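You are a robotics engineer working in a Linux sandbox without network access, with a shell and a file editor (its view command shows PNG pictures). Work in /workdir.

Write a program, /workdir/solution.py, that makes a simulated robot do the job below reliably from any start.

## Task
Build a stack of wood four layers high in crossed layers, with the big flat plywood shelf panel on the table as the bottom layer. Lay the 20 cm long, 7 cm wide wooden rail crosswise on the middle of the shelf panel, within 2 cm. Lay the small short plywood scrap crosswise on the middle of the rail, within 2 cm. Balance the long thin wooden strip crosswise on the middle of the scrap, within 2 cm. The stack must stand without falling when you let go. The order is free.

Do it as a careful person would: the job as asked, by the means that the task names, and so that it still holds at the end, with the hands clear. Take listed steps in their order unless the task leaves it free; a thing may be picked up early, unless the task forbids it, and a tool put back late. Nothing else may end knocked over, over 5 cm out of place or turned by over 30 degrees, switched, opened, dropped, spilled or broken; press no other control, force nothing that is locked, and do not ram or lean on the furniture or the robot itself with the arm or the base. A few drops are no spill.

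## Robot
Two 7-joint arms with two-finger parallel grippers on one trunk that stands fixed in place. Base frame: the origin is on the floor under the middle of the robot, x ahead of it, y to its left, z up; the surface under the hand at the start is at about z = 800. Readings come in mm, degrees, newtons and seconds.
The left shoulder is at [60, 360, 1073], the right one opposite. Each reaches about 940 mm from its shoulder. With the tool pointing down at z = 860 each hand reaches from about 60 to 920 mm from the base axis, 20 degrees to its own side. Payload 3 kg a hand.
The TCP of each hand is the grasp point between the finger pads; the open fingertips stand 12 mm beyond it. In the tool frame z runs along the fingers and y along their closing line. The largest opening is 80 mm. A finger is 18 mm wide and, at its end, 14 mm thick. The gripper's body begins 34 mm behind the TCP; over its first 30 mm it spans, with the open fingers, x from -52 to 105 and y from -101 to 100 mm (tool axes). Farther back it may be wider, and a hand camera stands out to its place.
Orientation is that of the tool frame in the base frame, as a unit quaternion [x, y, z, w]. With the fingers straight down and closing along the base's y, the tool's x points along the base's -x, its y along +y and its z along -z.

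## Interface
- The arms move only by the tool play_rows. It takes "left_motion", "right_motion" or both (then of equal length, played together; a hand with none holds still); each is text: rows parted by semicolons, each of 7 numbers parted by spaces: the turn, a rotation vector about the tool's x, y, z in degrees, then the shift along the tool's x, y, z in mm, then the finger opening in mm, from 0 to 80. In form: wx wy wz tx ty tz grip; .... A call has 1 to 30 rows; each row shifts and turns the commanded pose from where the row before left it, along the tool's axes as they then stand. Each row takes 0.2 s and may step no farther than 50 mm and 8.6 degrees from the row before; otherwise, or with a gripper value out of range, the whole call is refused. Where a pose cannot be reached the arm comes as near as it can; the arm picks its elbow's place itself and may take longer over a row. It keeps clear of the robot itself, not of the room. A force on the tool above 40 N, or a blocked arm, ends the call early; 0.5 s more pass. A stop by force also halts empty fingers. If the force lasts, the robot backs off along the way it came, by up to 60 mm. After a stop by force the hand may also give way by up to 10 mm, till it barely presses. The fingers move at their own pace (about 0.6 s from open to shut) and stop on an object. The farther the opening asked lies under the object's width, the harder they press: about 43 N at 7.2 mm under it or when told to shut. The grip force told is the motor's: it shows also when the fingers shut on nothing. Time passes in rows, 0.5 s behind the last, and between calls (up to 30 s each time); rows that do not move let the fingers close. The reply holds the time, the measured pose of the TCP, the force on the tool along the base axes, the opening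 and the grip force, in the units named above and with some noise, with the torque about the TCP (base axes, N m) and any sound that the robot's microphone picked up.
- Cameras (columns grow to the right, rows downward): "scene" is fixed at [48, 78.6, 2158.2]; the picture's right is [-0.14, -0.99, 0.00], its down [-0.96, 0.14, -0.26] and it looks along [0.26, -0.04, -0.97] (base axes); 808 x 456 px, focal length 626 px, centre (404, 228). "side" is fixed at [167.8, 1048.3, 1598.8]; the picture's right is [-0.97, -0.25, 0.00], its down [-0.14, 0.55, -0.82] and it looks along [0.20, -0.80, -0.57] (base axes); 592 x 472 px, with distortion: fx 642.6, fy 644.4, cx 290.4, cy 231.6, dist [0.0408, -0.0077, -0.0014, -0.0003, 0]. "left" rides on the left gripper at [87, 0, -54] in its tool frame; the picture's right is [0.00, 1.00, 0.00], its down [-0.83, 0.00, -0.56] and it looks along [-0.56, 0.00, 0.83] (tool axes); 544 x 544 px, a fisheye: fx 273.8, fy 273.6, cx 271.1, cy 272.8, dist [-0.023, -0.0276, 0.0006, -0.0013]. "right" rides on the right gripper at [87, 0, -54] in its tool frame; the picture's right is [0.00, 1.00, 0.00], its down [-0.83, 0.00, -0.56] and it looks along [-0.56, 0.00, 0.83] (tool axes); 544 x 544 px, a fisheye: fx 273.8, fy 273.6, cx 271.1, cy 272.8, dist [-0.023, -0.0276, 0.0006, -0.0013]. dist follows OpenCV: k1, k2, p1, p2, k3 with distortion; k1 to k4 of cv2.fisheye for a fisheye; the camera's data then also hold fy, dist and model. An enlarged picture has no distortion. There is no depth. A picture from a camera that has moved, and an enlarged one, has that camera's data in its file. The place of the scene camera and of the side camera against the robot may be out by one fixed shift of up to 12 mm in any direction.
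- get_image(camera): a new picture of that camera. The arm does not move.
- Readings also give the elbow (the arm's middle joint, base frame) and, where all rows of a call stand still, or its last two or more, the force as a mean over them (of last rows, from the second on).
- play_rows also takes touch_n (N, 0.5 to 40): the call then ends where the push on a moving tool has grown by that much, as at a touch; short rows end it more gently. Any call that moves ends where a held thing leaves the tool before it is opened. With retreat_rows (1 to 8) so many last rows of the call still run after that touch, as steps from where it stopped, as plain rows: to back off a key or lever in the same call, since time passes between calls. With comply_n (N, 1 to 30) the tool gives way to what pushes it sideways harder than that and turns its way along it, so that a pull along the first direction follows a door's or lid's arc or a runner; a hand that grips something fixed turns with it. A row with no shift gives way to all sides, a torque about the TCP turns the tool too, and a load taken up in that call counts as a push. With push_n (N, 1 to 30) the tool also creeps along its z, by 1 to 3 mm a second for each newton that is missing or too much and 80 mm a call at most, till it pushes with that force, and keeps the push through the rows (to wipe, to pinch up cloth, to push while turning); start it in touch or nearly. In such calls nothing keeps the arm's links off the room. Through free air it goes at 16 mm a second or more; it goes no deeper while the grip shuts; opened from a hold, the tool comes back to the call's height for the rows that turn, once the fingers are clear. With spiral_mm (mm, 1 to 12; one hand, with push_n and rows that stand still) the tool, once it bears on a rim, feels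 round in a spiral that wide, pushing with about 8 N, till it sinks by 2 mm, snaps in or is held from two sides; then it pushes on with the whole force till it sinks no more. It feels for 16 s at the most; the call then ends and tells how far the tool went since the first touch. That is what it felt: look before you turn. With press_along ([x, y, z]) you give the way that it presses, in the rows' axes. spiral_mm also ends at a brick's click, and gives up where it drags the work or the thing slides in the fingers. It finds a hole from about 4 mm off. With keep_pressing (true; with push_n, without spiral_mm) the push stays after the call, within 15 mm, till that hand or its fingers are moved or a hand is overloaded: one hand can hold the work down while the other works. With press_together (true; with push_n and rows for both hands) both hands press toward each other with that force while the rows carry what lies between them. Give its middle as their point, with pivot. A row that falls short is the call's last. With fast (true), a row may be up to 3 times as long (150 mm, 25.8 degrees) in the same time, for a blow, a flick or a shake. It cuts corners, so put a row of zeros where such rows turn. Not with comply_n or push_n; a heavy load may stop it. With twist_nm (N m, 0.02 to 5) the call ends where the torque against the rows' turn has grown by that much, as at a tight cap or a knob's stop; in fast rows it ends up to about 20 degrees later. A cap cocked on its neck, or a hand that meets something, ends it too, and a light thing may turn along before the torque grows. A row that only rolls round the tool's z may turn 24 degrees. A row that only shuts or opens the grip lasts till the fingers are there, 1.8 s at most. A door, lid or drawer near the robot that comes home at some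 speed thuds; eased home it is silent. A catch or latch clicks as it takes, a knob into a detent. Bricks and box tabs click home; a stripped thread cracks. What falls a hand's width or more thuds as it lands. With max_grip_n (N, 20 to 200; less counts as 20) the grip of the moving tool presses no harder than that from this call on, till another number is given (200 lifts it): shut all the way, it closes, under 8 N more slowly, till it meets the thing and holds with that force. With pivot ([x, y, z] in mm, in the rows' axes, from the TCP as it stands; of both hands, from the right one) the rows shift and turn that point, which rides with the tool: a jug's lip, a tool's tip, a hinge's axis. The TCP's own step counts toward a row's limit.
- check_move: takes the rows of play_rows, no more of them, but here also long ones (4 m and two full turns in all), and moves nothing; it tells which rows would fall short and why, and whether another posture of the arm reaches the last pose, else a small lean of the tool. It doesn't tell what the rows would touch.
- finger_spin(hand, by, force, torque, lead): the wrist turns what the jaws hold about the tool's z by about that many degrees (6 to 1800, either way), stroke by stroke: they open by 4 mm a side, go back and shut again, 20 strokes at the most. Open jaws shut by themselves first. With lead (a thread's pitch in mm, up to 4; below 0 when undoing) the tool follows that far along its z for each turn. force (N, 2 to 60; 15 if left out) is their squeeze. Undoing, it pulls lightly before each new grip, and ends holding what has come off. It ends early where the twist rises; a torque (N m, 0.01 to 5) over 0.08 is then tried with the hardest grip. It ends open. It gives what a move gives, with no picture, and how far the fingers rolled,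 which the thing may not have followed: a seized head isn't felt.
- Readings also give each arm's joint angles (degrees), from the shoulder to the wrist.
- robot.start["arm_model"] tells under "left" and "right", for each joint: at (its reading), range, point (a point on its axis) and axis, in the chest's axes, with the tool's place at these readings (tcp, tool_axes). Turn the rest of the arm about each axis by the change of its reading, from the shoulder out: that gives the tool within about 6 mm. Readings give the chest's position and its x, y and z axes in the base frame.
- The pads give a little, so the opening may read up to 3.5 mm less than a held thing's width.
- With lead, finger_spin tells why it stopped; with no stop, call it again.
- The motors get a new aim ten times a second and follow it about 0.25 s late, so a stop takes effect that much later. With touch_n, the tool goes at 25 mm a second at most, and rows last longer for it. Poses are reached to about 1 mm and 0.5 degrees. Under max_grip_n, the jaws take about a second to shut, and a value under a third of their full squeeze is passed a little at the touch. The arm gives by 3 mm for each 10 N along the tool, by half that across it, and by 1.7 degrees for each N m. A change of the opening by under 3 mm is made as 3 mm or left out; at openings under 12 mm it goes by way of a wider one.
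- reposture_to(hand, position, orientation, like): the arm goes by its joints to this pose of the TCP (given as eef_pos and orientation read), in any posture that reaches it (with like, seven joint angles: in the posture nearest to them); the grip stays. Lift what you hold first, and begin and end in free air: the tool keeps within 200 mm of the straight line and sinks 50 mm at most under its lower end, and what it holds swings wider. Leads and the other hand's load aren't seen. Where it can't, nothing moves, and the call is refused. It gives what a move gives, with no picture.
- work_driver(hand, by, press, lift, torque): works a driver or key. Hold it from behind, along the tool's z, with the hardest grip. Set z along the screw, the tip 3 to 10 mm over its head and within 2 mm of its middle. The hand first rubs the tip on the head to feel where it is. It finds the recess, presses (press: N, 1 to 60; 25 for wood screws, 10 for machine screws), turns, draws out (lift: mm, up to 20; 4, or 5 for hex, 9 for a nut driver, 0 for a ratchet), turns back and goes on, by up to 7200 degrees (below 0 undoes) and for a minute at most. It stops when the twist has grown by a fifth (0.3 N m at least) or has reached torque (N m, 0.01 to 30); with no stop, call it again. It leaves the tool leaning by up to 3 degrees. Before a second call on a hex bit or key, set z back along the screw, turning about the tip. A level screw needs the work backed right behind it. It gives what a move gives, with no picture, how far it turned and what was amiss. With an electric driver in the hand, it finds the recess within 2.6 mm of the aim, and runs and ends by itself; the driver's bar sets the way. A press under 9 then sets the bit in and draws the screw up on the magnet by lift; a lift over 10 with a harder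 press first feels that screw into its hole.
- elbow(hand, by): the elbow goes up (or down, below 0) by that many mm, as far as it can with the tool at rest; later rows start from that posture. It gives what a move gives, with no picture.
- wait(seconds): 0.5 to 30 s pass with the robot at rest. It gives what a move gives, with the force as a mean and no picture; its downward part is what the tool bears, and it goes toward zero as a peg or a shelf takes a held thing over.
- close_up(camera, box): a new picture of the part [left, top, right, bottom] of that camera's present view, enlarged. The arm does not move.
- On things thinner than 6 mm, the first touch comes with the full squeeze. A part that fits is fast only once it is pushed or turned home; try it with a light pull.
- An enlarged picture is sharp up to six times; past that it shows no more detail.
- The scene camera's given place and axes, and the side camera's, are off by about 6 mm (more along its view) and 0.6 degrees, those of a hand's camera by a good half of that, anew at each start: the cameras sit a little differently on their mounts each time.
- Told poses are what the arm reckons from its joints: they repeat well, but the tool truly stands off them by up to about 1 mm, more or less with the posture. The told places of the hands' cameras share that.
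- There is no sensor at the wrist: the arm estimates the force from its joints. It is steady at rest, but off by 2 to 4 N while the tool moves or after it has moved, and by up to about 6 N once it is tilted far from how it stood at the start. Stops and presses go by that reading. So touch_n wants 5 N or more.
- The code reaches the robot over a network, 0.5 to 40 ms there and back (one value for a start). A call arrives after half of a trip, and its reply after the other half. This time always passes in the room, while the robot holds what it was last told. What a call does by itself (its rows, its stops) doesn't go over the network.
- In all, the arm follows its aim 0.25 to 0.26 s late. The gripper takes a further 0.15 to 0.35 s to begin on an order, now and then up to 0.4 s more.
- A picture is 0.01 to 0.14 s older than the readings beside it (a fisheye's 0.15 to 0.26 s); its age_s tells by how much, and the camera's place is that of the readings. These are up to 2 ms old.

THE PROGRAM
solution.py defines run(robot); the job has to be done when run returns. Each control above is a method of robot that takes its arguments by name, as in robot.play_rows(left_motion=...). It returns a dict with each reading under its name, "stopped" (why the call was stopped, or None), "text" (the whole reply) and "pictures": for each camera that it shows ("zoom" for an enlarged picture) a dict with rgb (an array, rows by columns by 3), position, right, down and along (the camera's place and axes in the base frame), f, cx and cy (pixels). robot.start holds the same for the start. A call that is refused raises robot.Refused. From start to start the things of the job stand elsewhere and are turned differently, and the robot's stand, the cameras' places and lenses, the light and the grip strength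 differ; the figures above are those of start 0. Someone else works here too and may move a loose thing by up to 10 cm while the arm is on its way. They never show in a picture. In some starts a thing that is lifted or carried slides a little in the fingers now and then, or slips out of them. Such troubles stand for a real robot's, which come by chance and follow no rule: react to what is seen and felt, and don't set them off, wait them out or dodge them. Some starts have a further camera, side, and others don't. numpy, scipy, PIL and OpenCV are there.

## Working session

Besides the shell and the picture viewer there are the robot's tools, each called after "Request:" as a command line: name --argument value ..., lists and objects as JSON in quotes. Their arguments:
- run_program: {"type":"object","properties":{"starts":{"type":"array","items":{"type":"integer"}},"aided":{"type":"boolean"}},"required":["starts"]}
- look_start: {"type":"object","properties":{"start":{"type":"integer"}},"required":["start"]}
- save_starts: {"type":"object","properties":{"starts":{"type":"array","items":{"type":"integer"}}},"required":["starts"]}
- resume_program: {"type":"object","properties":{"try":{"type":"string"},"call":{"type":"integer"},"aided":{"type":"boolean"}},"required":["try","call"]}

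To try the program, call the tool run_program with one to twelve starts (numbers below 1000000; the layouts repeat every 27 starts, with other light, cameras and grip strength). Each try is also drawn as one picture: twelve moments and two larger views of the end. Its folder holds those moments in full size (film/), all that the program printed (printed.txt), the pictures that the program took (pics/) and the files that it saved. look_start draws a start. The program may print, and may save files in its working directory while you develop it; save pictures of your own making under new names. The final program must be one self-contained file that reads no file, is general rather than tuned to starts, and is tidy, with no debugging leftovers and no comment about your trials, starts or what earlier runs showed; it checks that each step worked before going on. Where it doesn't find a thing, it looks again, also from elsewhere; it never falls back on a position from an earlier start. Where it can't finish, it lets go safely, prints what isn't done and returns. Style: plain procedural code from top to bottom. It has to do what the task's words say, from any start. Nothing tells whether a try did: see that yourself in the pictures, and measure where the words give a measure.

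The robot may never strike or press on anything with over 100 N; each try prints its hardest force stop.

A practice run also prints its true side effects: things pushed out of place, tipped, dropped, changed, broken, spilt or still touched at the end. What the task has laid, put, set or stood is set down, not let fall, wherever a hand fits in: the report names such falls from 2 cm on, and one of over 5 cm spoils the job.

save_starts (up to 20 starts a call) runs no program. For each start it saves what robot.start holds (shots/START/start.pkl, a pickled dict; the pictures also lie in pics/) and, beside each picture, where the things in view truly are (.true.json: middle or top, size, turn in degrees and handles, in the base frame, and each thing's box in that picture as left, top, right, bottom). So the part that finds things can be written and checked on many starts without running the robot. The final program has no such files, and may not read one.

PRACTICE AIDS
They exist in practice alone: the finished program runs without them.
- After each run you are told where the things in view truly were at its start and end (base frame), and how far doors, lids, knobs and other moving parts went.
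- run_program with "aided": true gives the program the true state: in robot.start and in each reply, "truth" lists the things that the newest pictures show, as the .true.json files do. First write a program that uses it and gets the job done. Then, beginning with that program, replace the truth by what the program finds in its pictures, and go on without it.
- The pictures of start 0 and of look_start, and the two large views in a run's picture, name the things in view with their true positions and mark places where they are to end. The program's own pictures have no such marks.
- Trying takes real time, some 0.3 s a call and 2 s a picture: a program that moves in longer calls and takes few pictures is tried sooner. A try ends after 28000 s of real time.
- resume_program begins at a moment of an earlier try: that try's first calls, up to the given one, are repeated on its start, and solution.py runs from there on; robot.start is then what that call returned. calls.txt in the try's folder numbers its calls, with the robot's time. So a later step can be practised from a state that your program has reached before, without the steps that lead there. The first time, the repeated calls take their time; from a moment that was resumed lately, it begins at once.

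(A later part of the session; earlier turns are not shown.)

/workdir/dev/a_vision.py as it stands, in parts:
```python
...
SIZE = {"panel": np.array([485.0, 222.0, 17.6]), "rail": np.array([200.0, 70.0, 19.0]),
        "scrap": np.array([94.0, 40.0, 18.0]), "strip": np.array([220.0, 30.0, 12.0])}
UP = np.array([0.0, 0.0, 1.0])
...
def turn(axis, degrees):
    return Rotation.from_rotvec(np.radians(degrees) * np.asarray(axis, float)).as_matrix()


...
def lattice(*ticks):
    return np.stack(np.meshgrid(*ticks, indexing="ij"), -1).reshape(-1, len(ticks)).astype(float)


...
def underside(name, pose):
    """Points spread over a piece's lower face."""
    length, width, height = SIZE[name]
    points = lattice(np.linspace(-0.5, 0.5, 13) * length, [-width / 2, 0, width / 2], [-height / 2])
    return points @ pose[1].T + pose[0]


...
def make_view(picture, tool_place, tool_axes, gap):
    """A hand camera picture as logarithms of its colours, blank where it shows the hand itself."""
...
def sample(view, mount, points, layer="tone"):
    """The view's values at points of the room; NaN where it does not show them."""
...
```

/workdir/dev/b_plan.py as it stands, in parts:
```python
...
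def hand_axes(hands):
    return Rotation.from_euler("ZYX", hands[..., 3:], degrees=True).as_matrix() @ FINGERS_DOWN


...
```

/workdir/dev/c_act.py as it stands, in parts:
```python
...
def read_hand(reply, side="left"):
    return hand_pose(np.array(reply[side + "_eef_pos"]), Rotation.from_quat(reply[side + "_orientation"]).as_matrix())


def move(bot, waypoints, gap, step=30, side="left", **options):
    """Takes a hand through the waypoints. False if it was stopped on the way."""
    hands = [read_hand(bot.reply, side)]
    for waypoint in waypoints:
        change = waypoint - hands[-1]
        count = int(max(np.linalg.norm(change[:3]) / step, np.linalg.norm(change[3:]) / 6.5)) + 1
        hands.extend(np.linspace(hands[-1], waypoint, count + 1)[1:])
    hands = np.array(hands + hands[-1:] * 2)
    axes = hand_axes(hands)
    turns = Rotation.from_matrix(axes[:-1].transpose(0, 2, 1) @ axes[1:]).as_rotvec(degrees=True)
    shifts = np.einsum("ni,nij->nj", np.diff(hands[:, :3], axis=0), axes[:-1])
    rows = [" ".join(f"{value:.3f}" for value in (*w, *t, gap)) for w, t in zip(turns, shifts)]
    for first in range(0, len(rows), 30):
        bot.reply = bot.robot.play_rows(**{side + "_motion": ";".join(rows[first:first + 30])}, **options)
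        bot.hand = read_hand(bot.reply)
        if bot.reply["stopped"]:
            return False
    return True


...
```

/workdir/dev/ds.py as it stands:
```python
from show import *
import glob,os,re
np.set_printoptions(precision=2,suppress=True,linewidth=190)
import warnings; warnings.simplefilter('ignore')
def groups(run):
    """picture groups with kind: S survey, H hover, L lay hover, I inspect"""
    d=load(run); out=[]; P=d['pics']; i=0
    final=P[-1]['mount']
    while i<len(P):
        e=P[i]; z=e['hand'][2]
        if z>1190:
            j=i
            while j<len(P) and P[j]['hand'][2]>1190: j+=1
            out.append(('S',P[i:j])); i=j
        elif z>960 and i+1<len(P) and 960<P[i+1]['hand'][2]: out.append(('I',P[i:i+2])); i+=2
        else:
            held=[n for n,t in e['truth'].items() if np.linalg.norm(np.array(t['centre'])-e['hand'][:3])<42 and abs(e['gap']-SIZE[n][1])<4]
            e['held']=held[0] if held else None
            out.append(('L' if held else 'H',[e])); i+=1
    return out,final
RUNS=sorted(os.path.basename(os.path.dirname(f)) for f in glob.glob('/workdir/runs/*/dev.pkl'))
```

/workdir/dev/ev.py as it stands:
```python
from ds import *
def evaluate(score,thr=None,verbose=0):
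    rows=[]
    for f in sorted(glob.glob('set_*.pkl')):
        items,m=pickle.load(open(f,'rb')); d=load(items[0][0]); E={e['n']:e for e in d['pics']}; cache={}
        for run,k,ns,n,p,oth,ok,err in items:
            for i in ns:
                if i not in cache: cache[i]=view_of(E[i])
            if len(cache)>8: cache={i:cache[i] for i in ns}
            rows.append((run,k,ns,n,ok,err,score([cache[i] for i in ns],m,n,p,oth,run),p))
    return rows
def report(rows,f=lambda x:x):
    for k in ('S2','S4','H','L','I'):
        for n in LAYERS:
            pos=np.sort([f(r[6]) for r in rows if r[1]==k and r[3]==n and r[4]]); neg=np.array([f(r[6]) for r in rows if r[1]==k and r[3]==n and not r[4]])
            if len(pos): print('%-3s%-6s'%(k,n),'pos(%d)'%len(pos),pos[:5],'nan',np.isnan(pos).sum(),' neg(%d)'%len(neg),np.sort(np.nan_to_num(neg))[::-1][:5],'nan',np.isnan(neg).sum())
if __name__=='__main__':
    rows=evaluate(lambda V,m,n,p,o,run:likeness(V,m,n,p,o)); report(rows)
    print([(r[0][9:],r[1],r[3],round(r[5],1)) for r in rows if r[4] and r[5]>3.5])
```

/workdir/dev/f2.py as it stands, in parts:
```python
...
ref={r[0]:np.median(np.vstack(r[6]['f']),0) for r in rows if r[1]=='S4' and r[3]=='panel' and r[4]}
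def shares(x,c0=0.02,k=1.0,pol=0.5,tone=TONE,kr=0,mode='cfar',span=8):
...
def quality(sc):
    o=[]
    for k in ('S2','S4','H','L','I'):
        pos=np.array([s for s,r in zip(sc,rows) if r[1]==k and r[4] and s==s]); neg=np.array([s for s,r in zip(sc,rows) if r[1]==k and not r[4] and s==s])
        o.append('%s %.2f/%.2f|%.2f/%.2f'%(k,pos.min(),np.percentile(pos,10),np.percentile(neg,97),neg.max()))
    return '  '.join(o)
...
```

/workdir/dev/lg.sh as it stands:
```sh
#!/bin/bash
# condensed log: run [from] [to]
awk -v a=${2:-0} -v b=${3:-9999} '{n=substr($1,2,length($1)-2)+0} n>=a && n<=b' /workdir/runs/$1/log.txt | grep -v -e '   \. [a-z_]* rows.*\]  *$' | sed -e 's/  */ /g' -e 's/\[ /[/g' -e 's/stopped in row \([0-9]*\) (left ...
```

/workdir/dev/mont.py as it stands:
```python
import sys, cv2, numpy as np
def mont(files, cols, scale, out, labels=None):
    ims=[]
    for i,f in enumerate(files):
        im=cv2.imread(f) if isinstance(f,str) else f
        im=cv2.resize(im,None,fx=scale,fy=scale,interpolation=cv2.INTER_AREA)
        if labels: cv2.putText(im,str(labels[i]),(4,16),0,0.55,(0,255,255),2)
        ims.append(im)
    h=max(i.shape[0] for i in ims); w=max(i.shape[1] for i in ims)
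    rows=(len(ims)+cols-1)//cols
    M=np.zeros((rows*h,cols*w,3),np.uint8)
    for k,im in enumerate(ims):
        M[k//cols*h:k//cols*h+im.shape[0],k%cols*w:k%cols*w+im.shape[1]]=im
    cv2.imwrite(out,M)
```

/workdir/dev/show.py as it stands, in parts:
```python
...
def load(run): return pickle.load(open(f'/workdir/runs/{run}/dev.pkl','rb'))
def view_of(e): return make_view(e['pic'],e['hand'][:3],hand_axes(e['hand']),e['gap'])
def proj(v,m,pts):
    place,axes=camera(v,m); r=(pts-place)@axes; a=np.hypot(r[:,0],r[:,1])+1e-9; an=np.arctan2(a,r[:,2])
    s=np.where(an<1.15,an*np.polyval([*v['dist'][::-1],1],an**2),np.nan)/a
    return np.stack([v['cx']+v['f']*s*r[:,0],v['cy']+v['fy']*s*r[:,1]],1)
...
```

```bash
cd /workdir/dev && ls ../shots | head -50 | tr '\n' ' '; ls ../shots/0 ../shots/0/pics; cat t10.py; python - <<'EOF'
import json
print(json.dumps(json.load(open('/workdir/shots/0/pics/000_left.true.json')))[:900])
EOF
```

```text
0 1 10 11 12 13 14 15 16 17 18 19 2 20 21 22 23 24 25 26 27 28 29 3 30 31 32 33 34 35 36 37 38 39 4 5 6 7 8 9 ../shots/0:
pics
start.pkl

../shots/0/pics:
000_left.json
000_left.png
000_left.true.json
000_right.json
000_right.png
000_right.true.json
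000_scene.json
000_scene.png
000_scene.true.json
000_side.json
000_side.png
000_side.true.json
from ds import *
def cols(v,m,pts,oth):
    c=sample(v,m,pts,'colour')[~hidden(camera(v,m)[0],pts,oth)]; c=c[np.isfinite(c[:,0])]
    return np.c_[c[:,1],c[:,0]-c[:,1],c[:,2]-c[:,1]]
for run in RUNS:
    G,m=groups(run); R={}
    for k,es in G:
        for e in (es[::3] if k=='S' else es):
            v=view_of(e); T=tposes(e)
            for n,p in T.items():
                if n==e.get('held'): continue
                sp=lattice(np.linspace(-1,1,15),np.linspace(-1,1,5),[1])
                c=cols(v,m,(sp*(SIZE[n]/2-[7,7,0]))@p[1].T+p[0],without(T,n))
                if len(c)>20: R.setdefault((n,k),[]).append(np.median(c,0))
                if n=='rail' and p[0][2]<815 or n=='panel':
                    a=(sp[np.abs(sp[:,:2]).max(1)==1]*(SIZE[n]/2+25))@p[1].T+p[0]; a[:,2]=800
                    c=cols(v,m,a,T)
                    if len(c)>15 and n=='rail': R.setdefault(('bench',k),[]).append(np.median(c,0))
    print(run)
    for n in ('bench',*LAYERS):
        print('  %-6s'%n,' '.join('%s rg %.2f..%.2f bg %.2f..%.2f |'%(k,*np.percentile(np.array(R[n,k])[:,1],[0,100]),*np.percentile(np.array(R[n,k])[:,2],[0,100])) for k in 'SHLI' if (n,k) in R))
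{"time_s": 0.0, "things": [{"name": "fir rail", "centre": [306.0, 131.0, 809.0], "size": [200.0, 70.0, 19.0], "yaw": -180.0, "tilt": 0, "foot_top_z": [800.0, 819.0], "box": [-2, 13, 132, 174]}, {"name": "plywood shelf panel", "centre": [360.0, -170.0, 809.0], "size": [485.0, 222.0, 18.0], "yaw": 90.0, "tilt": 0, "foot_top_z": [800.0, 817.0], "box": [-11, 59, 85, 216]}, {"name": "plywood scrap", "centre": [662.0, 325.0, 809.0], "size": [94.0, 40.0, 18.0], "yaw": -180.0, "tilt": 0, "foot_top_z": [800.0, 818.0], "box": [183, 278, 226, 340]}, {"name": "fir trim strip", "centre": [439.0, 281.0, 806.0], "size": [220.0, 30.0, 12.0], "yaw": -180.0, "tilt": 0, "foot_top_z": [800.0, 812.0], "box": [77, 31, 203, 241]}, {"name": "brad nailer", "centre": [556.0, 60.0, 966.0], "size": [237.0, 76.0, 257.0], "yaw": 78.0, "tilt": 180, "foot_top_z": [838.0, 1095.0], "box": [-14, 217, 92, 460]}, {"name": "
```

```bash
cd /workdir/runs && grep -h -A0 -B1 '\. elbow' 009_start*/log.txt | grep -v '^--' | sed -e 's/.*\. \([a-z_]*\) rows.*elb \([0-9]*\).*/\1 \2/' | grep -v '^\[' | paste -s -d' ' | sed -e 's/play_rows/p/g' -e 's/ elbow /→/g' | cut -c1-1500; cd ../dev; ./lg.sh 009_start21 0 999 170 | head -60
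```

```text
p 43→43 p 42→42 p 45→46 p 136→75 p 95→57 p 71→54 p 31→31 p 53→53 p 53→53 p 83→11 p 59→27 p 57→15 p 105→84 p 88→50 p 80→45 p 40→40 p 87→59 p 50→18 p 35→35 p 72→53 p 43→43 p 45→45 p 37→37 p 37→37 p 70→39 p 74→51 p 47→47 p 57→16 p 61→29
[14] confirm 
[14] candidates panel base 800 1.00[359 -171 809] 0.27 0.44 0.40 0.23
[14] candidates rail base 800 0.99[318 158 810] 0.40 0.19 0.56[319 180 810] 0.42
[14] candidates scrap base 800 0.65[678 308 809] 0.34 0.55[538 9 809] 0.46 0.33
[14] candidates scrap base 818 0.81[655 308 827] 0.46 0.24 0.54[369 149 827] 0.34
[14] candidates strip base 800 0.95[452 348 806] 0.50[701 166 806]
[26] confirm panel 0.97 [359.3 -170.4 808.8] err(-0.7 -0.4 -0.2 -0.0) | rail 0.92 [318.9 158.8 809.5] err(-1.1 -1.2 0.5 0.2) | scrap 0.64 [657.1 309. 826.6] err(-12.9 -2.
[26] candidates scrap base 800 0.84[669 310 809] 0.59[544 6 809] 0.41 0.37 0.32
[26] survey True mount [-0.03, -0.47, 2.37, -0.04, -0.04, 0.04] panel [360.2 -169.5 808.8] 90 err(0.2 0.5 -0.2 0.1) | rail [319.8 159.4 809.5] 0 err(-0.2 -0.6 0.5 0.2) | 
[26] plan_step rail cost 0.07 strain 0.00 [319.8 159.4 816.1 0.2 8. -0. ] shift None
[29] confirm rail 1.00 [321.2 160.3 809.5] err(1.2 0.3 0.5 0.1)
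[29] plan_step rail cost 0.03 strain 0.00 [321.2 160.3 816.1 0.1 8. 0. ] shift None
[34] take held [-1. -0.3 6. ]
[36] confirm panel 0.58 [362.1 -166.7 808.8] err(2.1 3.3 -0.2 0.2)
[36] laying_pose held [-0.9 -1. 6.5] pitch -8.6; change [2. 3.8 -0.1 0. 0.6 -0.1]
[38] . play_rows rows 30 touch [362.7 -166.4 833.1 0.3 8.1 -0.2] F [0. -0.6 -0.9] gap 69.6 elb 115 STOP touch 16
[45] confirm panel 1.00 [360.9 -169.1 808.8] err(0.9 0.9 -0.2 0.1) | rail 1.00 [362.3 -167.2 827.1] err(1.3 -0.2 0.1 0.4)
[45] inspect True
[45] carry True
[45] plan_step scrap cost 1.23 strain 0.81 [647.6 313.7 832.4 -45.2 -20. 0. ] shift [-29.7 29.7 0. ]
[51] confirm scrap 0.81 [671.9 310.6 809. ] err(1.9 -0.4 0.0 0.2) | strip 1.00 [453.4 349.5 806. ] err(-0.6 0.5 0.0 -0.3)
[51] plan_step scrap cost 1.32 strain 0.85 [650.2 313.5 832.4 -44.8 -20. 0. ] shift [-29.7 29.7 0. ]
[54] . play_rows rows 12 touch [649.7 313.2 833.7 -45. -19.9 -0.2] F [1.1 1.5 -0.4] gap 0.0 elb 24 STOP touch 9
[57] confirm scrap 0.81 [645.6 337.3 809. ] err(1.6 -0.7 0.0 -0.1)
[57] slide True
[57] plan_step scrap cost 0.32 strain 0.09 [621.6 337.8 816.1 -181.1 8. 0. ] shift None
[62] confirm scrap 1.00 [643.7 340.3 809. ] err(-0.3 2.3 0.0 -0.3) | strip 1.00 [452. 351.2 806. ] err(-2.0 2.2 0.0 0.1)
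[62] plan_step scrap cost 0.26 strain 0.09 [619.7 340.9 816.1 -181.3 8. 0. ] shift None
[66] take held [23.9 0.1 10.2]
[69] confirm rail 0.91 [360.7 -167.2 827.1] err(-0.3 -0.2 0.1 0.3)
[69] laying_pose held [24.1 -0.8 10.1] pitch 8.1; change [-0.8 -1.3 -0.5 -0.2 0.1 0.2]
[71] . play_rows rows 30 touch [362.4 -193. 852.3 -89.9 8.4 0.1] F [-0.6 -0.2 0.4] gap 39.3 elb 3 STOP touch 15
[77] confirm panel 1.00 [360.7 -169.3 808.8] err(0.7 0.7 -0.2 0.1) | rail 1.00 [362. -167.2 827.1] err(1.0 -0.2 0.1 0.3) | scrap 0.99 [362.3 -166.5 845.6] err(1.3 0.5 0.6
[77] inspect True
[77] carry True
[77] plan_step strip cost 0.02 strain 0.00 [452. 351.2 816.1 0.1 8. -0. ] shift None
[79] confirm strip 1.00 [454.7 348.9 806. ] err(0.7 -0.1 0.0 0.1)
[79] plan_step strip cost 0.02 strain 0.00 [454.7 348.9 816.1 0.1 8. 0. ] shift None
[83] take held [-1.4 0.1 10.3]
[86] confirm scrap 0.99 [363. -166.7 845.6] err(2.0 0.3 0.6 -0.1)
[86] laying_pose held [-1.3 -0.1 10.7] pitch -8.3; change [1. 0. 0.6 0.2 0.3 -0.3]
[88] . play_rows rows 30 touch [363.2 -166.8 871.4 0.2 8.3 -0.3] F [2. -0.8 -0.3] gap 29.1 elb 36 STOP touch 15
[94] confirm panel 1.00 [360.3 -169.5 808.8] err(0.3 0.5 -0.2 0.1) | rail 0.92 [361.7 -167.1 827.1] err(0.7 -0.1 0.1 0.5) | scrap 0.97 [362. -166.6 845.6] err(1.0 0.4 0.6
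[94] inspect True
[94] carry True
```

```bash
cd /workdir/dev && cat > t12.py <<'EOF'
from ds import *
import json
TN={'plywood shelf panel': 'panel', 'fir rail': 'rail', 'plywood scrap': 'scrap', 'fir trim strip': 'strip'}
RED=np.array([1,-1.6,.6])
for s in range(40):
    st=pickle.load(open(f'/workdir/shots/{s}/start.pkl','rb')); line='%2d '%s
    T={}
    for f in glob.glob(f'/workdir/shots/{s}/pics/*.true.json'):
        for t in json.load(open(f))['things']:
            if t['name'] in TN: T[TN[t['name']]]=(np.array(t['centre'],float),turn(UP,t['yaw']))
    for side in ('left','right'):
        h=read_hand(st,side); v=make_view(st['pictures'][side],h[:3],hand_axes(h),80); out={}
        for n,p in T.items():
            sp=lattice(np.linspace(-1,1,25),np.linspace(-1,1,5),[1]); c=sample(v,np.zeros(6),(sp*(SIZE[n]/2-[9,9,0]))@p[1].T+p[0],'colour'); c=c[np.isfinite(c[:,0])]
            if len(c)>30: out[n]=(np.median(c@RED),np.percentile(np.exp(c[:,0])-15,90))
        line+=' | '+' '.join('%s %.3f(%.0f)'%(n[:2],r-(out['panel'][0] if 'panel' in out and n!='panel' else 0),b) for n,(r,b) in sorted(out.items()))
    print(line)
EOF
python t12.py
```

```text
 0  | sc -0.006(177) st 0.012(185) | pa -0.018(171) ra -0.012(198) sc -0.026(217) st -0.015(216)
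 1  | pa 0.046(184) ra -0.004(202) sc -0.013(169) st -0.011(211) | pa 0.039(172) ra -0.004(178) sc -0.015(163) st -0.010(186)
 2  | pa -0.012(188) ra -0.018(204) sc -0.036(197) st -0.019(211) | pa 0.018(207) ra -0.002(229) sc -0.009(229) st -0.008(238)
 3  | pa 0.058(171) ra -0.015(188) sc -0.041(195) st -0.024(192) | pa 0.011(166) ra -0.011(178) sc -0.032(192) st -0.020(185)
 4  | ra 0.006(188) sc -0.009(182) st 0.006(183) | pa 0.053(193) ra -0.008(214) sc -0.021(214) st -0.009(209)
 5  | sc 0.010(191) st 0.023(210) | pa 0.014(210) ra -0.008(237) sc -0.017(237) st -0.012(253)
 6  | pa 0.019(153) ra -0.010(167) sc -0.030(170) st -0.019(175) | pa 0.016(158) ra -0.009(174) st -0.009(185)
 7  | pa 0.027(194) ra -0.016(221) sc -0.028(219) st -0.016(217) | pa 0.032(195) ra -0.012(242) sc -0.027(241) st -0.019(233)
 8  | pa 0.047(160) ra -0.015(173) sc -0.035(188) st -0.022(186) | pa 0.029(161) ra -0.010(175) sc -0.028(198) st -0.019(194)
 9  | pa 0.044(206) ra -0.007(229) sc -0.018(240) st -0.008(244) | pa -0.037(188) ra -0.007(206) sc -0.018(226) st -0.009(218)
10  | ra -0.019(213) sc -0.041(219) st -0.024(233) | pa -0.012(215) ra -0.009(232) sc -0.017(235) st 0.002(246)
11  | pa 0.039(188) ra -0.011(205) sc -0.026(207) st -0.014(208) | st 0.055(143)
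12  | pa 0.051(182) ra -0.020(210) sc -0.030(203) st -0.019(205) | pa 0.015(189) ra -0.015(213) sc -0.027(216) st -0.018(209)
13  | pa 0.048(163) ra -0.015(181) sc -0.041(176) st -0.028(190) | pa 0.072(178) ra -0.012(200) sc -0.038(208) st -0.027(226)
14  | pa 0.026(183) ra -0.003(198) sc -0.022(178) st -0.008(191) | pa 0.025(180) ra -0.003(182) sc -0.017(179) st -0.008(189)
15  | pa 0.043(193) ra -0.009(201) sc -0.033(202) st -0.018(206) | pa 0.046(204) ra -0.010(221) sc -0.024(230) st -0.012(230)
16  | ra 0.018(172) sc -0.008(165) st 0.016(171) | pa 0.049(168) ra -0.018(193) sc -0.033(189) st -0.012(184)
17  | ra 0.028(215) sc -0.008(223) st 0.001(233) | pa 0.040(172) ra -0.012(188) sc -0.029(191) st -0.021(210)
18  | pa 0.012(184) ra -0.011(193) sc -0.029(206) st -0.017(209) | pa 0.013(163) ra -0.010(184) sc -0.022(213) st -0.013(206)
19  | ra 0.026(195) sc -0.000(213) st 0.016(202) | pa 0.021(170) ra -0.011(184) sc -0.029(190) st -0.017(195)
20  | ra 0.000(203) sc -0.018(191) st -0.002(202) | pa -0.001(163) ra -0.014(206) sc -0.032(187) st -0.019(200)
21  | ra 0.046(230) sc 0.034(243) st 0.045(249) | pa 0.017(222) ra -0.008(236) sc -0.016(230) st -0.009(242)
22  | ra -0.003(213) sc -0.017(225) st -0.003(227) | pa 0.018(221) ra -0.006(236) st -0.003(245)
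23  | ra -0.013(213) sc -0.032(201) st -0.017(219) | pa -0.007(173) ra -0.017(199) sc -0.032(195) st -0.018(209)
24  | pa 0.042(225) ra -0.008(241) sc -0.025(232) st -0.013(243) | pa 0.034(199) ra -0.007(222) sc -0.024(222) st -0.007(238)
25  | ra 0.018(193) sc 0.005(202) st 0.014(198) | pa 0.035(201) ra 0.034(180) sc 0.026(128)
26  | ra 0.007(214) sc -0.008(217) st 0.005(220) | 
27  | ra 0.042(217) sc 0.011(201) st 0.020(197) | pa 0.026(162) ra -0.021(183) sc -0.038(194) st -0.026(195)
28  | pa 0.030(185) ra -0.004(197) sc -0.018(185) st -0.016(213) | pa 0.033(189) ra -0.001(185) sc -0.016(168) st -0.012(189)
29  | pa 0.006(171) ra -0.011(201) sc -0.026(192) st -0.012(206) | pa 0.044(190) ra -0.010(215) sc -0.027(210) st -0.015(224)
30  | ra 0.009(228) sc -0.011(236) st 0.000(235) | pa 0.028(170) ra -0.006(180) sc -0.011(195) st -0.004(191)
31  | ra -0.008(194) sc -0.018(197) st -0.009(193) | pa 0.002(199) ra 0.002(216) sc -0.011(219) st -0.002(210)
32  | ra -0.018(221) sc -0.026(218) st -0.011(235) | pa -0.030(177) ra -0.007(189) sc -0.013(186) st -0.002(198)
33  | pa 0.017(213) ra -0.011(229) sc -0.022(230) st -0.012(235) | pa 0.026(203) ra -0.011(220) sc -0.017(224) st -0.011(231)
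34  | pa 0.175(249) ra -0.030(255) sc -0.033(255) st -0.022(255) | sc 0.081(157) st 0.177(211)
35  | pa 0.003(205) ra -0.007(214) sc -0.013(229) st -0.005(228) | pa -0.004(219) ra -0.006(228) sc -0.011(254) st -0.002(249)
36  | pa 0.029(199) ra -0.007(212) sc -0.028(216) st -0.016(221) | pa 0.023(197) ra -0.009(215) sc -0.026(227) st -0.016(230)
37  | ra 0.037(156) sc -0.002(166) st 0.022(174) | pa 0.039(171)
38  | ra 0.005(213) sc -0.014(216) st 0.001(220) | st 0.059(143)
39  | pa 0.035(146) ra 0.004(153) sc -0.018(128) st 0.004(148) | pa 0.027(194) ra 0.006(206) sc -0.020(188) st 0.001(198)
```

```bash
cd /workdir/dev && python - <<'EOF'
import cv2, numpy as np
from mont import mont
ims=[cv2.imread(f'/workdir/shots/{s}/pics/000_{c}.png') for s in (34,39,11) for c in ('left','right')]
mont(ims,3,0.8,'m1.png',[f'{s}{c}' for s in (34,39,11) for c in 'LR'])
EOF
```

```text
(no output)
```

View /workdir/dev/m1.png

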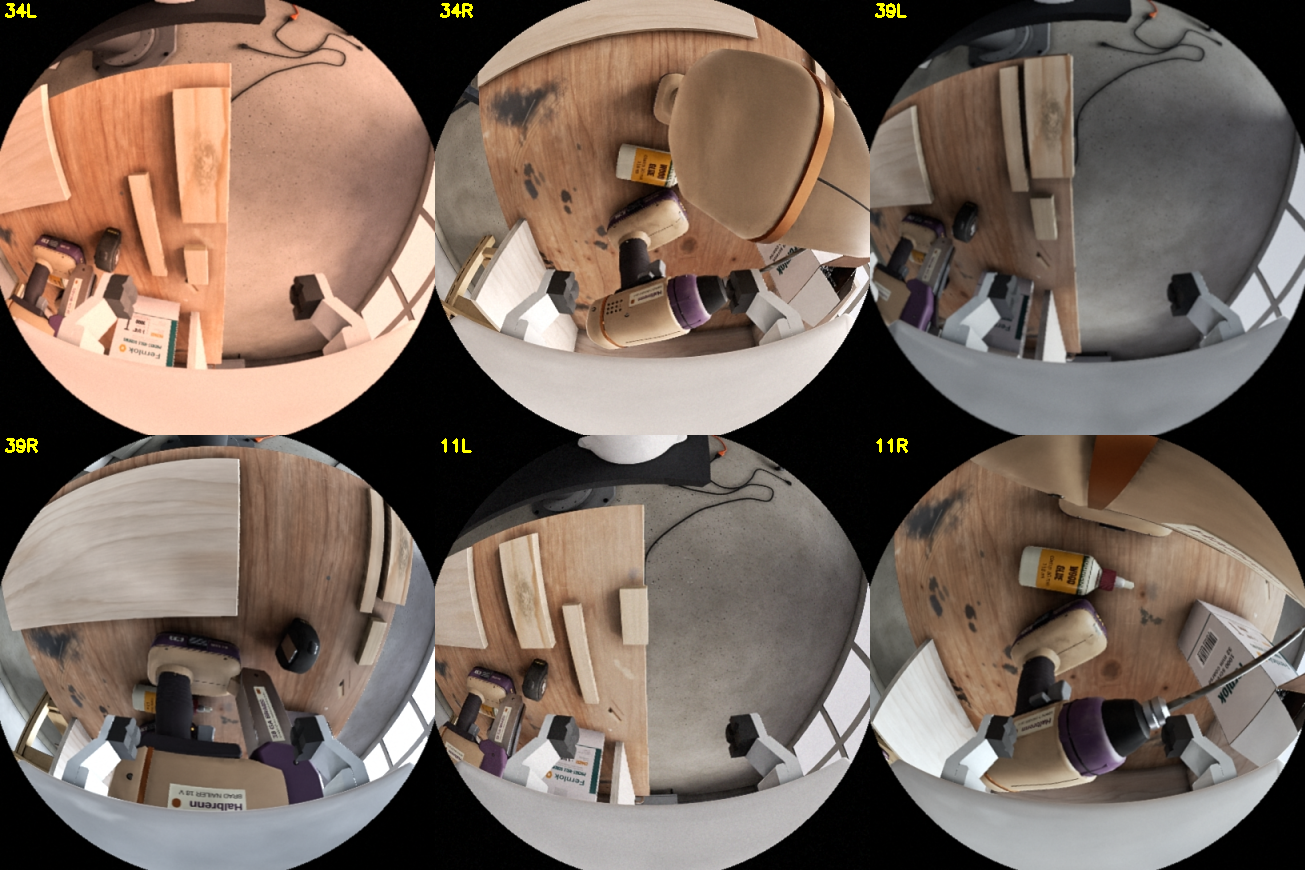

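```bash
cd /workdir/dev && cat > f4.py <<'EOF'
from f2 import *
HUE={'panel':0,'rail':0.0,'scrap':-0.025,'strip':-0.012}
def face(r,tol=0.03,tone=0.3,full=0.85):
    ms,ws=[0],[1e-9]
    for f in r[6]['f']:
        if len(f)>5:
            d=f@RED-ref[r[0]]@RED-HUE[r[3]]; t=f@TONE
            g=np.clip(2-np.abs(d)/tol,0,1)*(np.abs(t-np.median(t))<tone)
            ms.append(min(g.mean()/full,1)); ws.append(len(f))
    return np.average(ms,weights=ws)
def outline2(g,n,wmin=0.5):
    if n[:2].sum()==0 or n[2:].sum()==0: return np.nan
    s=np.where(n>0,g/np.maximum(n,1),np.nan); w=n/(n+2)
    a,b=(np.nansum(s[i]*w[i])/w[i].sum() for i in (slice(0,2),slice(2,4)))
    return (1-wmin)*0.5*(a+b)+wmin*min(a,b)
if __name__=='__main__':
    print('old',quality([r[6]['old'] for r in rows]))
    for kw in (dict(c0=.025,k=0),dict(c0=.025,k=0,pol=.7),dict(c0=.02,k=1),dict(c0=.02,k=.5,pol=.7),dict(c0=.02,k=1,pol=.7),dict(c0=.02,k=1,pol=.7,kr=2),dict(c0=.01,k=1.5,pol=.7,kr=2)):
        S=[outline2(*shares(r[6],**kw)) for r in rows]; print(kw)
        for fk in (dict(),dict(tone=0.5),dict(tol=0.025,tone=0.5,full=0.9)):
            print('   ',quality([s*face(r,**fk) for s,r in zip(S,rows)]),fk)
EOF
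python f4.py
```

```text
old S2 0.62/0.81|0.73/0.81  S4 0.57/0.85|0.61/0.70  H 0.62/0.84|0.58/1.00  L 0.25/0.58|0.64/1.00  I 0.55/0.82|0.60/0.68
{'c0': 0.025, 'k': 0}
    S2 0.68/0.87|0.67/0.83  S4 0.59/0.90|0.63/0.68  H 0.66/0.95|0.62/1.00  L 0.25/0.62|0.62/1.00  I 0.60/0.78|0.57/0.66 {}
    S2 0.68/0.87|0.69/0.87  S4 0.59/0.90|0.63/0.69  H 0.66/0.95|0.63/1.00  L 0.25/0.62|0.65/1.00  I 0.60/0.80|0.59/0.70 {'tone': 0.5}
    S2 0.68/0.87|0.64/0.82  S4 0.57/0.90|0.58/0.64  H 0.64/0.92|0.60/1.00  L 0.25/0.62|0.63/0.99  I 0.54/0.71|0.56/0.64 {'tol': 0.025, 'tone': 0.5, 'full': 0.9}
{'c0': 0.025, 'k': 0, 'pol': 0.7}
    S2 0.68/0.88|0.68/0.83  S4 0.60/0.90|0.66/0.70  H 0.70/0.96|0.63/1.00  L 0.25/0.63|0.65/1.00  I 0.62/0.78|0.60/0.67 {}
    S2 0.68/0.88|0.70/0.88  S4 0.60/0.90|0.66/0.71  H 0.70/0.96|0.64/1.00  L 0.25/0.63|0.68/1.00  I 0.62/0.80|0.61/0.71 {'tone': 0.5}
    S2 0.68/0.88|0.65/0.82  S4 0.59/0.90|0.61/0.67  H 0.68/0.92|0.60/1.00  L 0.25/0.63|0.65/0.99  I 0.54/0.71|0.58/0.66 {'tol': 0.025, 'tone': 0.5, 'full': 0.9}
{'c0': 0.02, 'k': 1}
    S2 0.57/0.76|0.55/0.75  S4 0.43/0.86|0.44/0.52  H 0.64/0.86|0.47/1.00  L 0.25/0.59|0.53/1.00  I 0.58/0.69|0.48/0.61 {}
    S2 0.57/0.76|0.57/0.75  S4 0.43/0.86|0.44/0.56  H 0.64/0.86|0.48/1.00  L 0.25/0.59|0.53/1.00  I 0.58/0.76|0.50/0.63 {'tone': 0.5}
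    S2 0.57/0.76|0.53/0.74  S4 0.42/0.86|0.41/0.51  H 0.62/0.86|0.46/1.00  L 0.25/0.59|0.52/0.99  I 0.49/0.65|0.47/0.61 {'tol': 0.025, 'tone': 0.5, 'full': 0.9}
{'c0': 0.02, 'k': 0.5, 'pol': 0.7}
    S2 0.64/0.82|0.64/0.81  S4 0.54/0.88|0.56/0.60  H 0.69/0.96|0.59/1.00  L 0.25/0.60|0.60/1.00  I 0.59/0.74|0.55/0.64 {}
    S2 0.64/0.82|0.64/0.81  S4 0.54/0.88|0.57/0.64  H 0.69/0.96|0.60/1.00  L 0.25/0.60|0.63/1.00  I 0.59/0.79|0.56/0.68 {'tone': 0.5}
    S2 0.64/0.82|0.61/0.80  S4 0.52/0.88|0.53/0.59  H 0.68/0.92|0.58/1.00  L 0.25/0.60|0.60/0.99  I 0.52/0.68|0.54/0.62 {'tol': 0.025, 'tone': 0.5, 'full': 0.9}
{'c0': 0.02, 'k': 1, 'pol': 0.7}
    S2 0.58/0.76|0.57/0.76  S4 0.45/0.87|0.47/0.54  H 0.66/0.90|0.51/1.00  L 0.25/0.59|0.55/1.00  I 0.58/0.69|0.50/0.62 {}
    S2 0.58/0.76|0.59/0.76  S4 0.45/0.87|0.47/0.58  H 0.66/0.90|0.51/1.00  L 0.25/0.59|0.56/1.00  I 0.58/0.77|0.52/0.63 {'tone': 0.5}
    S2 0.58/0.76|0.55/0.75  S4 0.44/0.87|0.44/0.53  H 0.65/0.90|0.48/1.00  L 0.25/0.59|0.54/0.99  I 0.49/0.66|0.49/0.61 {'tol': 0.025, 'tone': 0.5, 'full': 0.9}
{'c0': 0.02, 'k': 1, 'pol': 0.7, 'kr': 2}
    S2 0.58/0.76|0.57/0.76  S4 0.46/0.87|0.47/0.54  H 0.66/0.90|0.51/1.00  L 0.25/0.59|0.55/1.00  I 0.58/0.69|0.50/0.62 {}
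    S2 0.58/0.76|0.59/0.76  S4 0.46/0.87|0.48/0.58  H 0.66/0.90|0.51/1.00  L 0.25/0.59|0.56/1.00  I 0.58/0.77|0.52/0.64 {'tone': 0.5}
    S2 0.58/0.76|0.55/0.76  S4 0.45/0.87|0.44/0.53  H 0.65/0.90|0.49/1.00  L 0.25/0.59|0.54/0.99  I 0.49/0.66|0.49/0.61 {'tol': 0.025, 'tone': 0.5, 'full': 0.9}
{'c0': 0.01, 'k': 1.5, 'pol': 0.7, 'kr': 2}
    S2 0.58/0.76|0.55/0.74  S4 0.43/0.84|0.43/0.51  H 0.65/0.87|0.50/1.00  L 0.25/0.59|0.54/1.00  I 0.57/0.68|0.48/0.63 {}
    S2 0.58/0.76|0.57/0.74  S4 0.43/0.84|0.43/0.53  H 0.65/0.87|0.50/1.00  L 0.25/0.59|0.56/1.00  I 0.58/0.75|0.50/0.65 {'tone': 0.5}
    S2 0.58/0.76|0.53/0.73  S4 0.42/0.84|0.40/0.49  H 0.64/0.87|0.49/1.00  L 0.25/0.59|0.54/0.99  I 0.48/0.65|0.48/0.62 {'tol': 0.025, 'tone': 0.5, 'full': 0.9}
```

```bash
cd /workdir/dev && cat > f5.py <<'EOF'
from f4 import *
kw=dict(c0=.02,k=1,pol=.7)
out=[]
for r in rows:
    g,n=shares(r[6],**kw); s=outline2(g,n)*face(r,tone=0.5); out.append((s,r,g,n))
def pr(o):
    s,r,g,n=o; print('%.2f'%s,r[0][9:],r[1],r[2],r[3],'err %.0f'%r[5],r[7][0].round().astype(int),'sh',(g/n).round(2),n.astype(int),'face %.2f'%face(r,tone=0.5))
print('NEG')
for o in sorted([o for o in out if not o[1][4] and o[0]>0.53 and o[1][1]!='L'],key=lambda o:-o[0])[:24]: pr(o)
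print('POS')
for o in sorted([o for o in out if o[1][4] and o[0]<0.75 and o[1][1]!='L'],key=lambda o:o[0])[:24]: pr(o)
EOF
python f5.py
```

```text
NEG
1.00 25 H [114] strip err 17 [332 362 806] sh [ 1. nan  1.  1.] [ 2  0 11 11] face 1.00
0.76 3 S2 [4, 10] strip err 316 [832 116 806] sh [1.   1.   0.74 0.62] [ 4  2 18 15] face 1.00
0.68 13 S2 [5, 11] strip err 341 [822 305 843] sh [1.   1.   0.44 0.97] [ 2  2 14  6] face 0.89
0.68 5 H [78] strip err 53 [301 357 806] sh [1.    nan 0.85 0.7 ] [ 2  0 10  8] face 0.82
0.68 6 S2 [4, 10] scrap err 801 [ 243 -163  809] sh [0.63 0.67 1.   0.59] [ 2  3  5 10] face 0.99
0.67 26 H [102] scrap err 40 [428 406 809] sh [1.   0.61 1.   0.25] [1 2 5 4] face 1.00
0.65 21 H [79] strip err 48 [446 396 806] sh [1.    nan 0.89 0.17] [2 0 7 7] face 1.00
0.65 6 H [73] strip err 34 [695 360 806] sh [0.26 1.   1.   0.86] [ 2  1 12  7] face 1.00
0.64 5 H [78] strip err 56 [395 395 806] sh [0.7   nan 1.   0.27] [2 0 3 4] face 1.00
0.63 25 I [110, 112] panel err 53 [ 307 -168  809] sh [0.83 0.89 0.97 0.17] [22 22 46 44] face 0.98
0.63 25 I [110, 112] panel err 53 [ 307 -168  809] sh [0.83 0.89 0.97 0.17] [22 22 46 44] face 0.98
0.63 26 I [132, 134] strip err 35 [ 297 -168  861] sh [1.   0.07 0.93 0.91] [ 4  4 24 24] face 1.00
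0.63 21 I [43, 45] panel err 49 [ 311 -169  809] sh [0.9  0.92 1.   0.11] [21 21 43 43] face 0.98
0.62 5 S2 [4, 10] strip err 14 [315 368 806] sh [0.03 1.   0.93 0.98] [ 4  4 24 24] face 1.00
0.62 2 I [104, 106] panel err 28 [ 382 -119  809] sh [0.96 0.96 0.88 0.21] [23 23 50 43] face 0.96
0.62 0 H [37] rail err 17 [291 132 810] sh [1.   0.01 1.   0.91] [ 4  4 11 11] face 1.00
0.62 3 S2 [4, 10] scrap err 350 [580  24 846] sh [0.75 0.75 0.82 0.65] [ 4  4 10 10] face 0.83
0.61 2 S2 [5, 11] panel err 27 [ 383 -120  809] sh [0.95 0.73 0.98 0.14] [24 15 40 54] face 0.98
0.61 13 I [74, 76] rail err 18 [ 351 -119  827] sh [1.   0.08 0.86 0.76] [ 8  8 14 14] face 1.00
0.61 13 I [74, 76] rail err 18 [ 351 -119  827] sh [1.   0.08 0.86 0.76] [ 8  8 14 14] face 1.00
0.61 13 I [74, 76] rail err 18 [ 351 -119  827] sh [1.   0.08 0.86 0.76] [ 8  8 14 14] face 1.00
0.61 0 I [79, 81] panel err 27 [ 333 -170  809] sh [0.96 0.96 0.91 0.24] [23 23 51 43] face 0.90
0.60 13 I [44, 46] rail err 18 [ 351 -119  827] sh [1.   0.03 0.91 0.79] [ 8  8 22 22] face 1.00
0.60 0 I [96, 98] panel err 54 [ 306 -170  809] sh [0.83 0.92 0.93 0.17] [22 22 48 44] face 0.95
POS
0.45 25 S4 [4, 10, 16, 22] scrap err 2 [716 362 809] sh [1.   0.35 0.62 0.25] [ 8  6 20 15] face 0.91
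0.58 2 S2 [5, 11] strip err 1 [522 418 806] sh [1.   0.86 0.51 0.41] [ 4  4 24 24] face 1.00
0.58 5 I [67, 69] panel err 1 [ 314 -115  809] sh [1.   0.   0.96 0.67] [24 24 54 43] face 1.00
0.60 25 S2 [4, 10] scrap err 3 [715 362 809] sh [0.98 0.5  0.9  0.2 ] [ 4  4 10 10] face 1.00
0.61 5 I [92, 94] rail err 1 [ 318 -111  827] sh [1.   0.54 0.91 0.58] [ 2  2 14 14] face 0.82
0.62 5 I [45, 47] panel err 1 [ 314 -115  809] sh [1.   0.17 0.93 0.54] [24 23 53 43] face 1.00
0.64 6 I [85, 87] rail err 1 [ 608 -136  827] sh [1.   0.93 0.9  0.55] [ 2  2 14 14] face 0.81
0.64 13 I [91, 93] rail err 0 [ 369 -119  827] sh [1.   1.   0.97 0.59] [ 2  2 14 14] face 0.77
0.65 25 I [127, 129] rail err 0 [ 360 -169  827] sh [1.   1.   0.97 0.9 ] [ 2  2 14 14] face 0.69
0.66 0 H [29] rail err 1 [306 130 810] sh [0.1 1.  1.  1. ] [ 4  4  6 11] face 1.00
0.68 0 H [35] rail err 1 [309 132 810] sh [0.14 1.   1.   1.  ] [ 4  4  6 11] face 1.00
0.71 26 I [132, 134] rail err 2 [ 333 -165  827] sh [1.   0.7  0.86 0.53] [ 2  2 14 14] face 0.97
0.74 26 S2 [5, 11] scrap err 0 [425 366 809] sh [1.   0.78 0.58 0.8 ] [ 4  4 10 10] face 1.00
0.74 0 I [96, 98] rail err 2 [ 360 -171  827] sh [1.   0.93 0.93 0.88] [ 2  2 14 14] face 0.81
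0.75 2 S2 [5, 11] rail err 2 [412 325 810] sh [1.   1.   0.51 0.81] [ 8  8 22 22] face 1.00
0.75 2 H [32] rail err 4 [387 240 810] sh [0. 1. 1. 1.] [ 1  4  7 11] face 1.00
```

```bash
cd /workdir/dev && cat > crop.py <<'EOF'
from ds import *
def crop(run,n,items,m,pad=25,size=430):
    e=[e for e in load(run)['pics'] if e['n']==n][0]; v=view_of(e); im=e['pic']['rgb'][...,::-1].copy()
    U=np.vstack([proj(v,m,np.vstack([underside(nm,p),underside(nm,p)+SIZE[nm][2]*UP])) for nm,p,c in items]); U=U[np.isfinite(U).all(1)]
    lo,hi=np.clip(U.min(0)-pad,0,543),np.clip(U.max(0)+pad,0,543); c=(lo+hi)/2; h=(hi-lo).max()/2; k=size/(2*h)
    M=np.array([[k,0,-k*(c[0]-h)],[0,k,-k*(c[1]-h)]]); out=cv2.warpAffine(im,M,(size,size),flags=cv2.INTER_CUBIC)
    for nm,p,col in items:
        cs=np.array([[1,1,1],[1,-1,1],[-1,-1,1],[-1,1,1],[1,1,1]])*SIZE[nm]/2@p[1].T+p[0]
        for a,b in zip(cs,cs[1:]):
            for u in proj(v,m,np.linspace(a,b,int(np.linalg.norm(a-b)/12)+2)):
                if np.isfinite(u).all(): cv2.circle(out,tuple(np.round(M@[*u,1]).astype(int).tolist()),1,col,-1)
    return out
EOF
cat > f6.py <<'EOF'
from crop import *
rows=pickle.load(open('raw.pkl','rb')); ims=[];L=[]
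def pick(run,k,name,ok,xy,n):
    r=min([r for r in rows if r[0].endswith('start'+run) and r[1]==k and r[3]==name and r[4]==ok and n in r[2]],key=lambda r:np.hypot(*(r[7][0][:2]-xy)))
    m=pickle.load(open(f'set_{r[0]}.pkl','rb'))[1]; ims.append(crop(r[0],n,[(name,r[7],(255,0,0) if ok else (0,0,255))],m)); L.append(f'{run} {k} {name}')
pick('25','H','strip',False,(332,362),114); pick('3','S2','strip',False,(832,116),4); pick('25','S4','scrap',True,(716,362),16); pick('25','S4','scrap',True,(716,362),22)
pick('5','I','panel',True,(314,-115),69); pick('0','H','rail',True,(306,130),29)
mont(ims,3,1,'m1.png',L)
EOF
python f6.py
```

```text
(no output)
```

View /workdir/dev/m1.png

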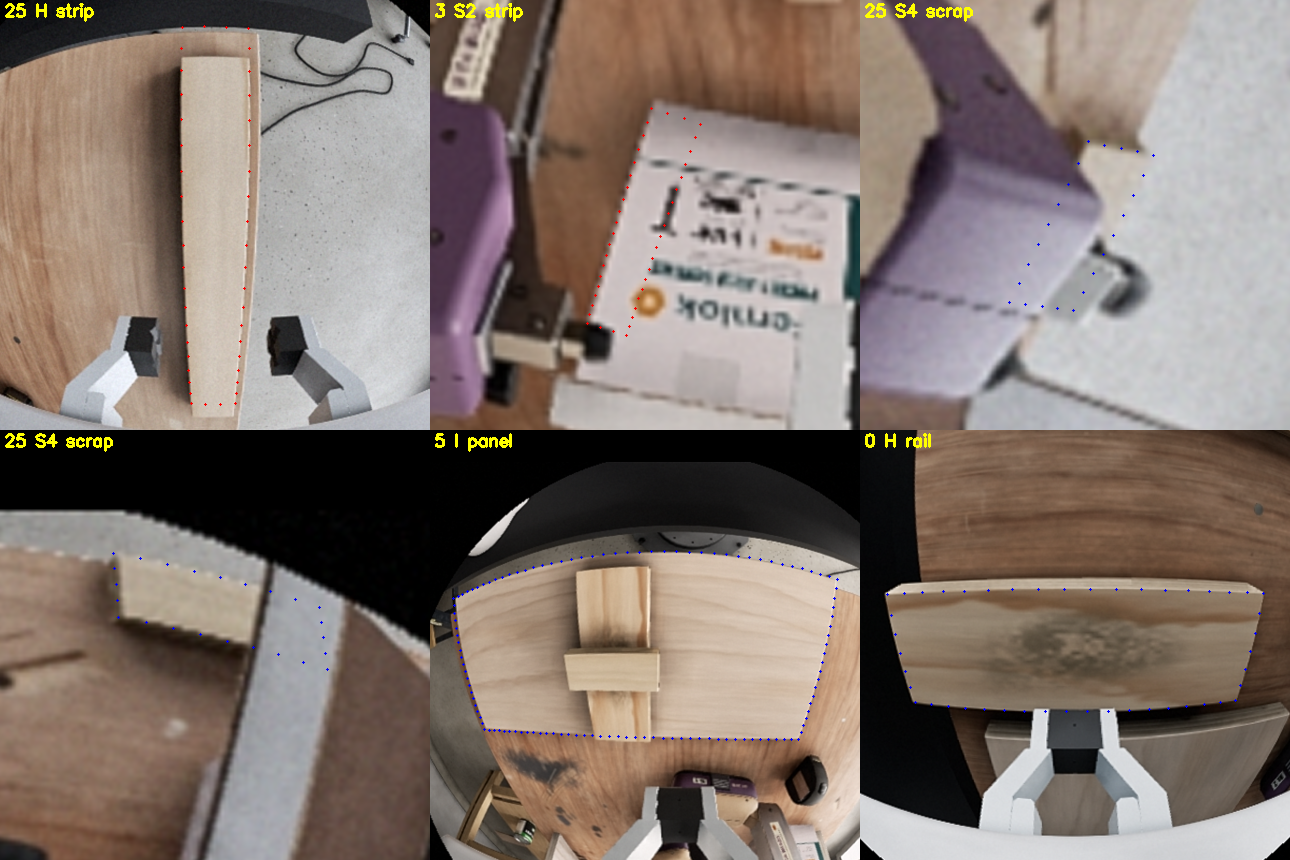

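```bash
cd /workdir/dev && cat > f7.py <<'EOF'
from f4 import *
def shares3(x,c0=0.02,k=1.0,pol=0.6,kc=0,t0=1.25,t1=0.002,pct=50,span=11,excl=True,sig=1.6):
    g=np.zeros(4); n=np.zeros(4)
    for e in x['e']:
        if not len(e['side']): continue
        d=-2*ndimage.gaussian_filter1d(e['c'],sig,axis=1,order=1,radius=5)
        fall=d@TONE; s=np.maximum(fall,-pol*fall)
        if kc: s=np.hypot(s,kc*(d[...,0]-d[...,2]))
        tol=(t0+t1*e['dist'])[:,None]
        pk=(s>=np.roll(s,1,1))&(s>=np.roll(s,-1,1))
        at=np.nanmax(np.where((np.abs(off)<=tol)&pk,s,0),1)
        m=(np.abs(off)<=span)&((np.abs(off)>tol+1) if excl else np.ones_like(tol,bool))
        a=np.sort(np.where(m,s,np.nan),1); cnt=np.isfinite(a).sum(1); typ=a[np.arange(len(a)),(cnt*pct/100).astype(int).clip(0,a.shape[1]-1)]
        mk=np.clip(np.nan_to_num((at-k*typ)/(c0+k*typ)),0,1)
        for st in set(e['st']):
            r=e['st']==st; g[e['side'][r][0]]+=mk[r].max(); n[e['side'][r][0]]+=1
    return g,n
F=[face(r,tone=0.5,tol=0.035) for r in rows]
if __name__=='__main__':
  for kw in (dict(),dict(kc=.7),dict(kc=1.2),dict(kc=1.2,c0=.03),dict(kc=1.2,c0=.03,t0=1,t1=.004),dict(kc=1.2,c0=.03,t0=1,t1=.004,excl=False,span=8,pct=35),dict(kc=1.2,c0=.02,k=1.5,t0=1,t1=.004,excl=False,span=8,pct=35),dict(kc=1.2,c0=.05,k=0,t0=1,t1=.004),dict(kc=1.2,c0=.04,k=0,t0=1,t1=.004)):
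    S=[outline2(*shares3(r[6],**kw)) for r in rows]; print(kw)
    print('   ',quality([s*f for s,f in zip(S,F)]))
EOF
python f7.py
```

```text
{}
    S2 0.54/0.77|0.61/0.75  S4 0.45/0.86|0.47/0.59  H 0.66/0.91|0.53/1.00  L 0.25/0.60|0.58/1.00  I 0.58/0.83|0.53/0.64
{'kc': 0.7}
    S2 0.58/0.77|0.61/0.74  S4 0.47/0.86|0.46/0.58  H 0.62/0.95|0.51/1.00  L 0.25/0.60|0.58/1.00  I 0.59/0.83|0.54/0.67
{'kc': 1.2}
    S2 0.62/0.77|0.59/0.74  S4 0.49/0.85|0.46/0.57  H 0.62/0.95|0.51/1.00  L 0.25/0.59|0.56/1.00  I 0.59/0.83|0.54/0.66
{'kc': 1.2, 'c0': 0.03}
    S2 0.58/0.73|0.57/0.71  S4 0.44/0.81|0.43/0.55  H 0.62/0.91|0.47/1.00  L 0.25/0.59|0.53/1.00  I 0.59/0.83|0.52/0.64
{'kc': 1.2, 'c0': 0.03, 't0': 1, 't1': 0.004}
    S2 0.61/0.75|0.58/0.74  S4 0.48/0.85|0.48/0.57  H 0.62/0.91|0.47/1.00  L 0.25/0.59|0.53/1.00  I 0.68/0.85|0.54/0.66
{'kc': 1.2, 'c0': 0.03, 't0': 1, 't1': 0.004, 'excl': False, 'span': 8, 'pct': 35}
    S2 0.62/0.74|0.60/0.72  S4 0.48/0.82|0.49/0.60  H 0.62/0.91|0.52/1.00  L 0.25/0.59|0.54/1.00  I 0.69/0.85|0.55/0.66
{'kc': 1.2, 'c0': 0.02, 'k': 1.5, 't0': 1, 't1': 0.004, 'excl': False, 'span': 8, 'pct': 35}
    S2 0.59/0.74|0.56/0.69  S4 0.46/0.78|0.45/0.56  H 0.62/0.92|0.51/1.00  L 0.25/0.54|0.54/1.00  I 0.69/0.86|0.54/0.67
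{'kc': 1.2, 'c0': 0.05, 'k': 0, 't0': 1, 't1': 0.004}
    S2 0.65/0.77|0.65/0.76  S4 0.51/0.83|0.55/0.68  H 0.62/0.90|0.53/1.00  L 0.25/0.59|0.58/1.00  I 0.66/0.86|0.57/0.66
{'kc': 1.2, 'c0': 0.04, 'k': 0, 't0': 1, 't1': 0.004}
    S2 0.69/0.83|0.67/0.78  S4 0.55/0.87|0.58/0.72  H 0.62/0.92|0.57/1.00  L 0.25/0.61|0.60/1.00  I 0.69/0.86|0.59/0.67
```

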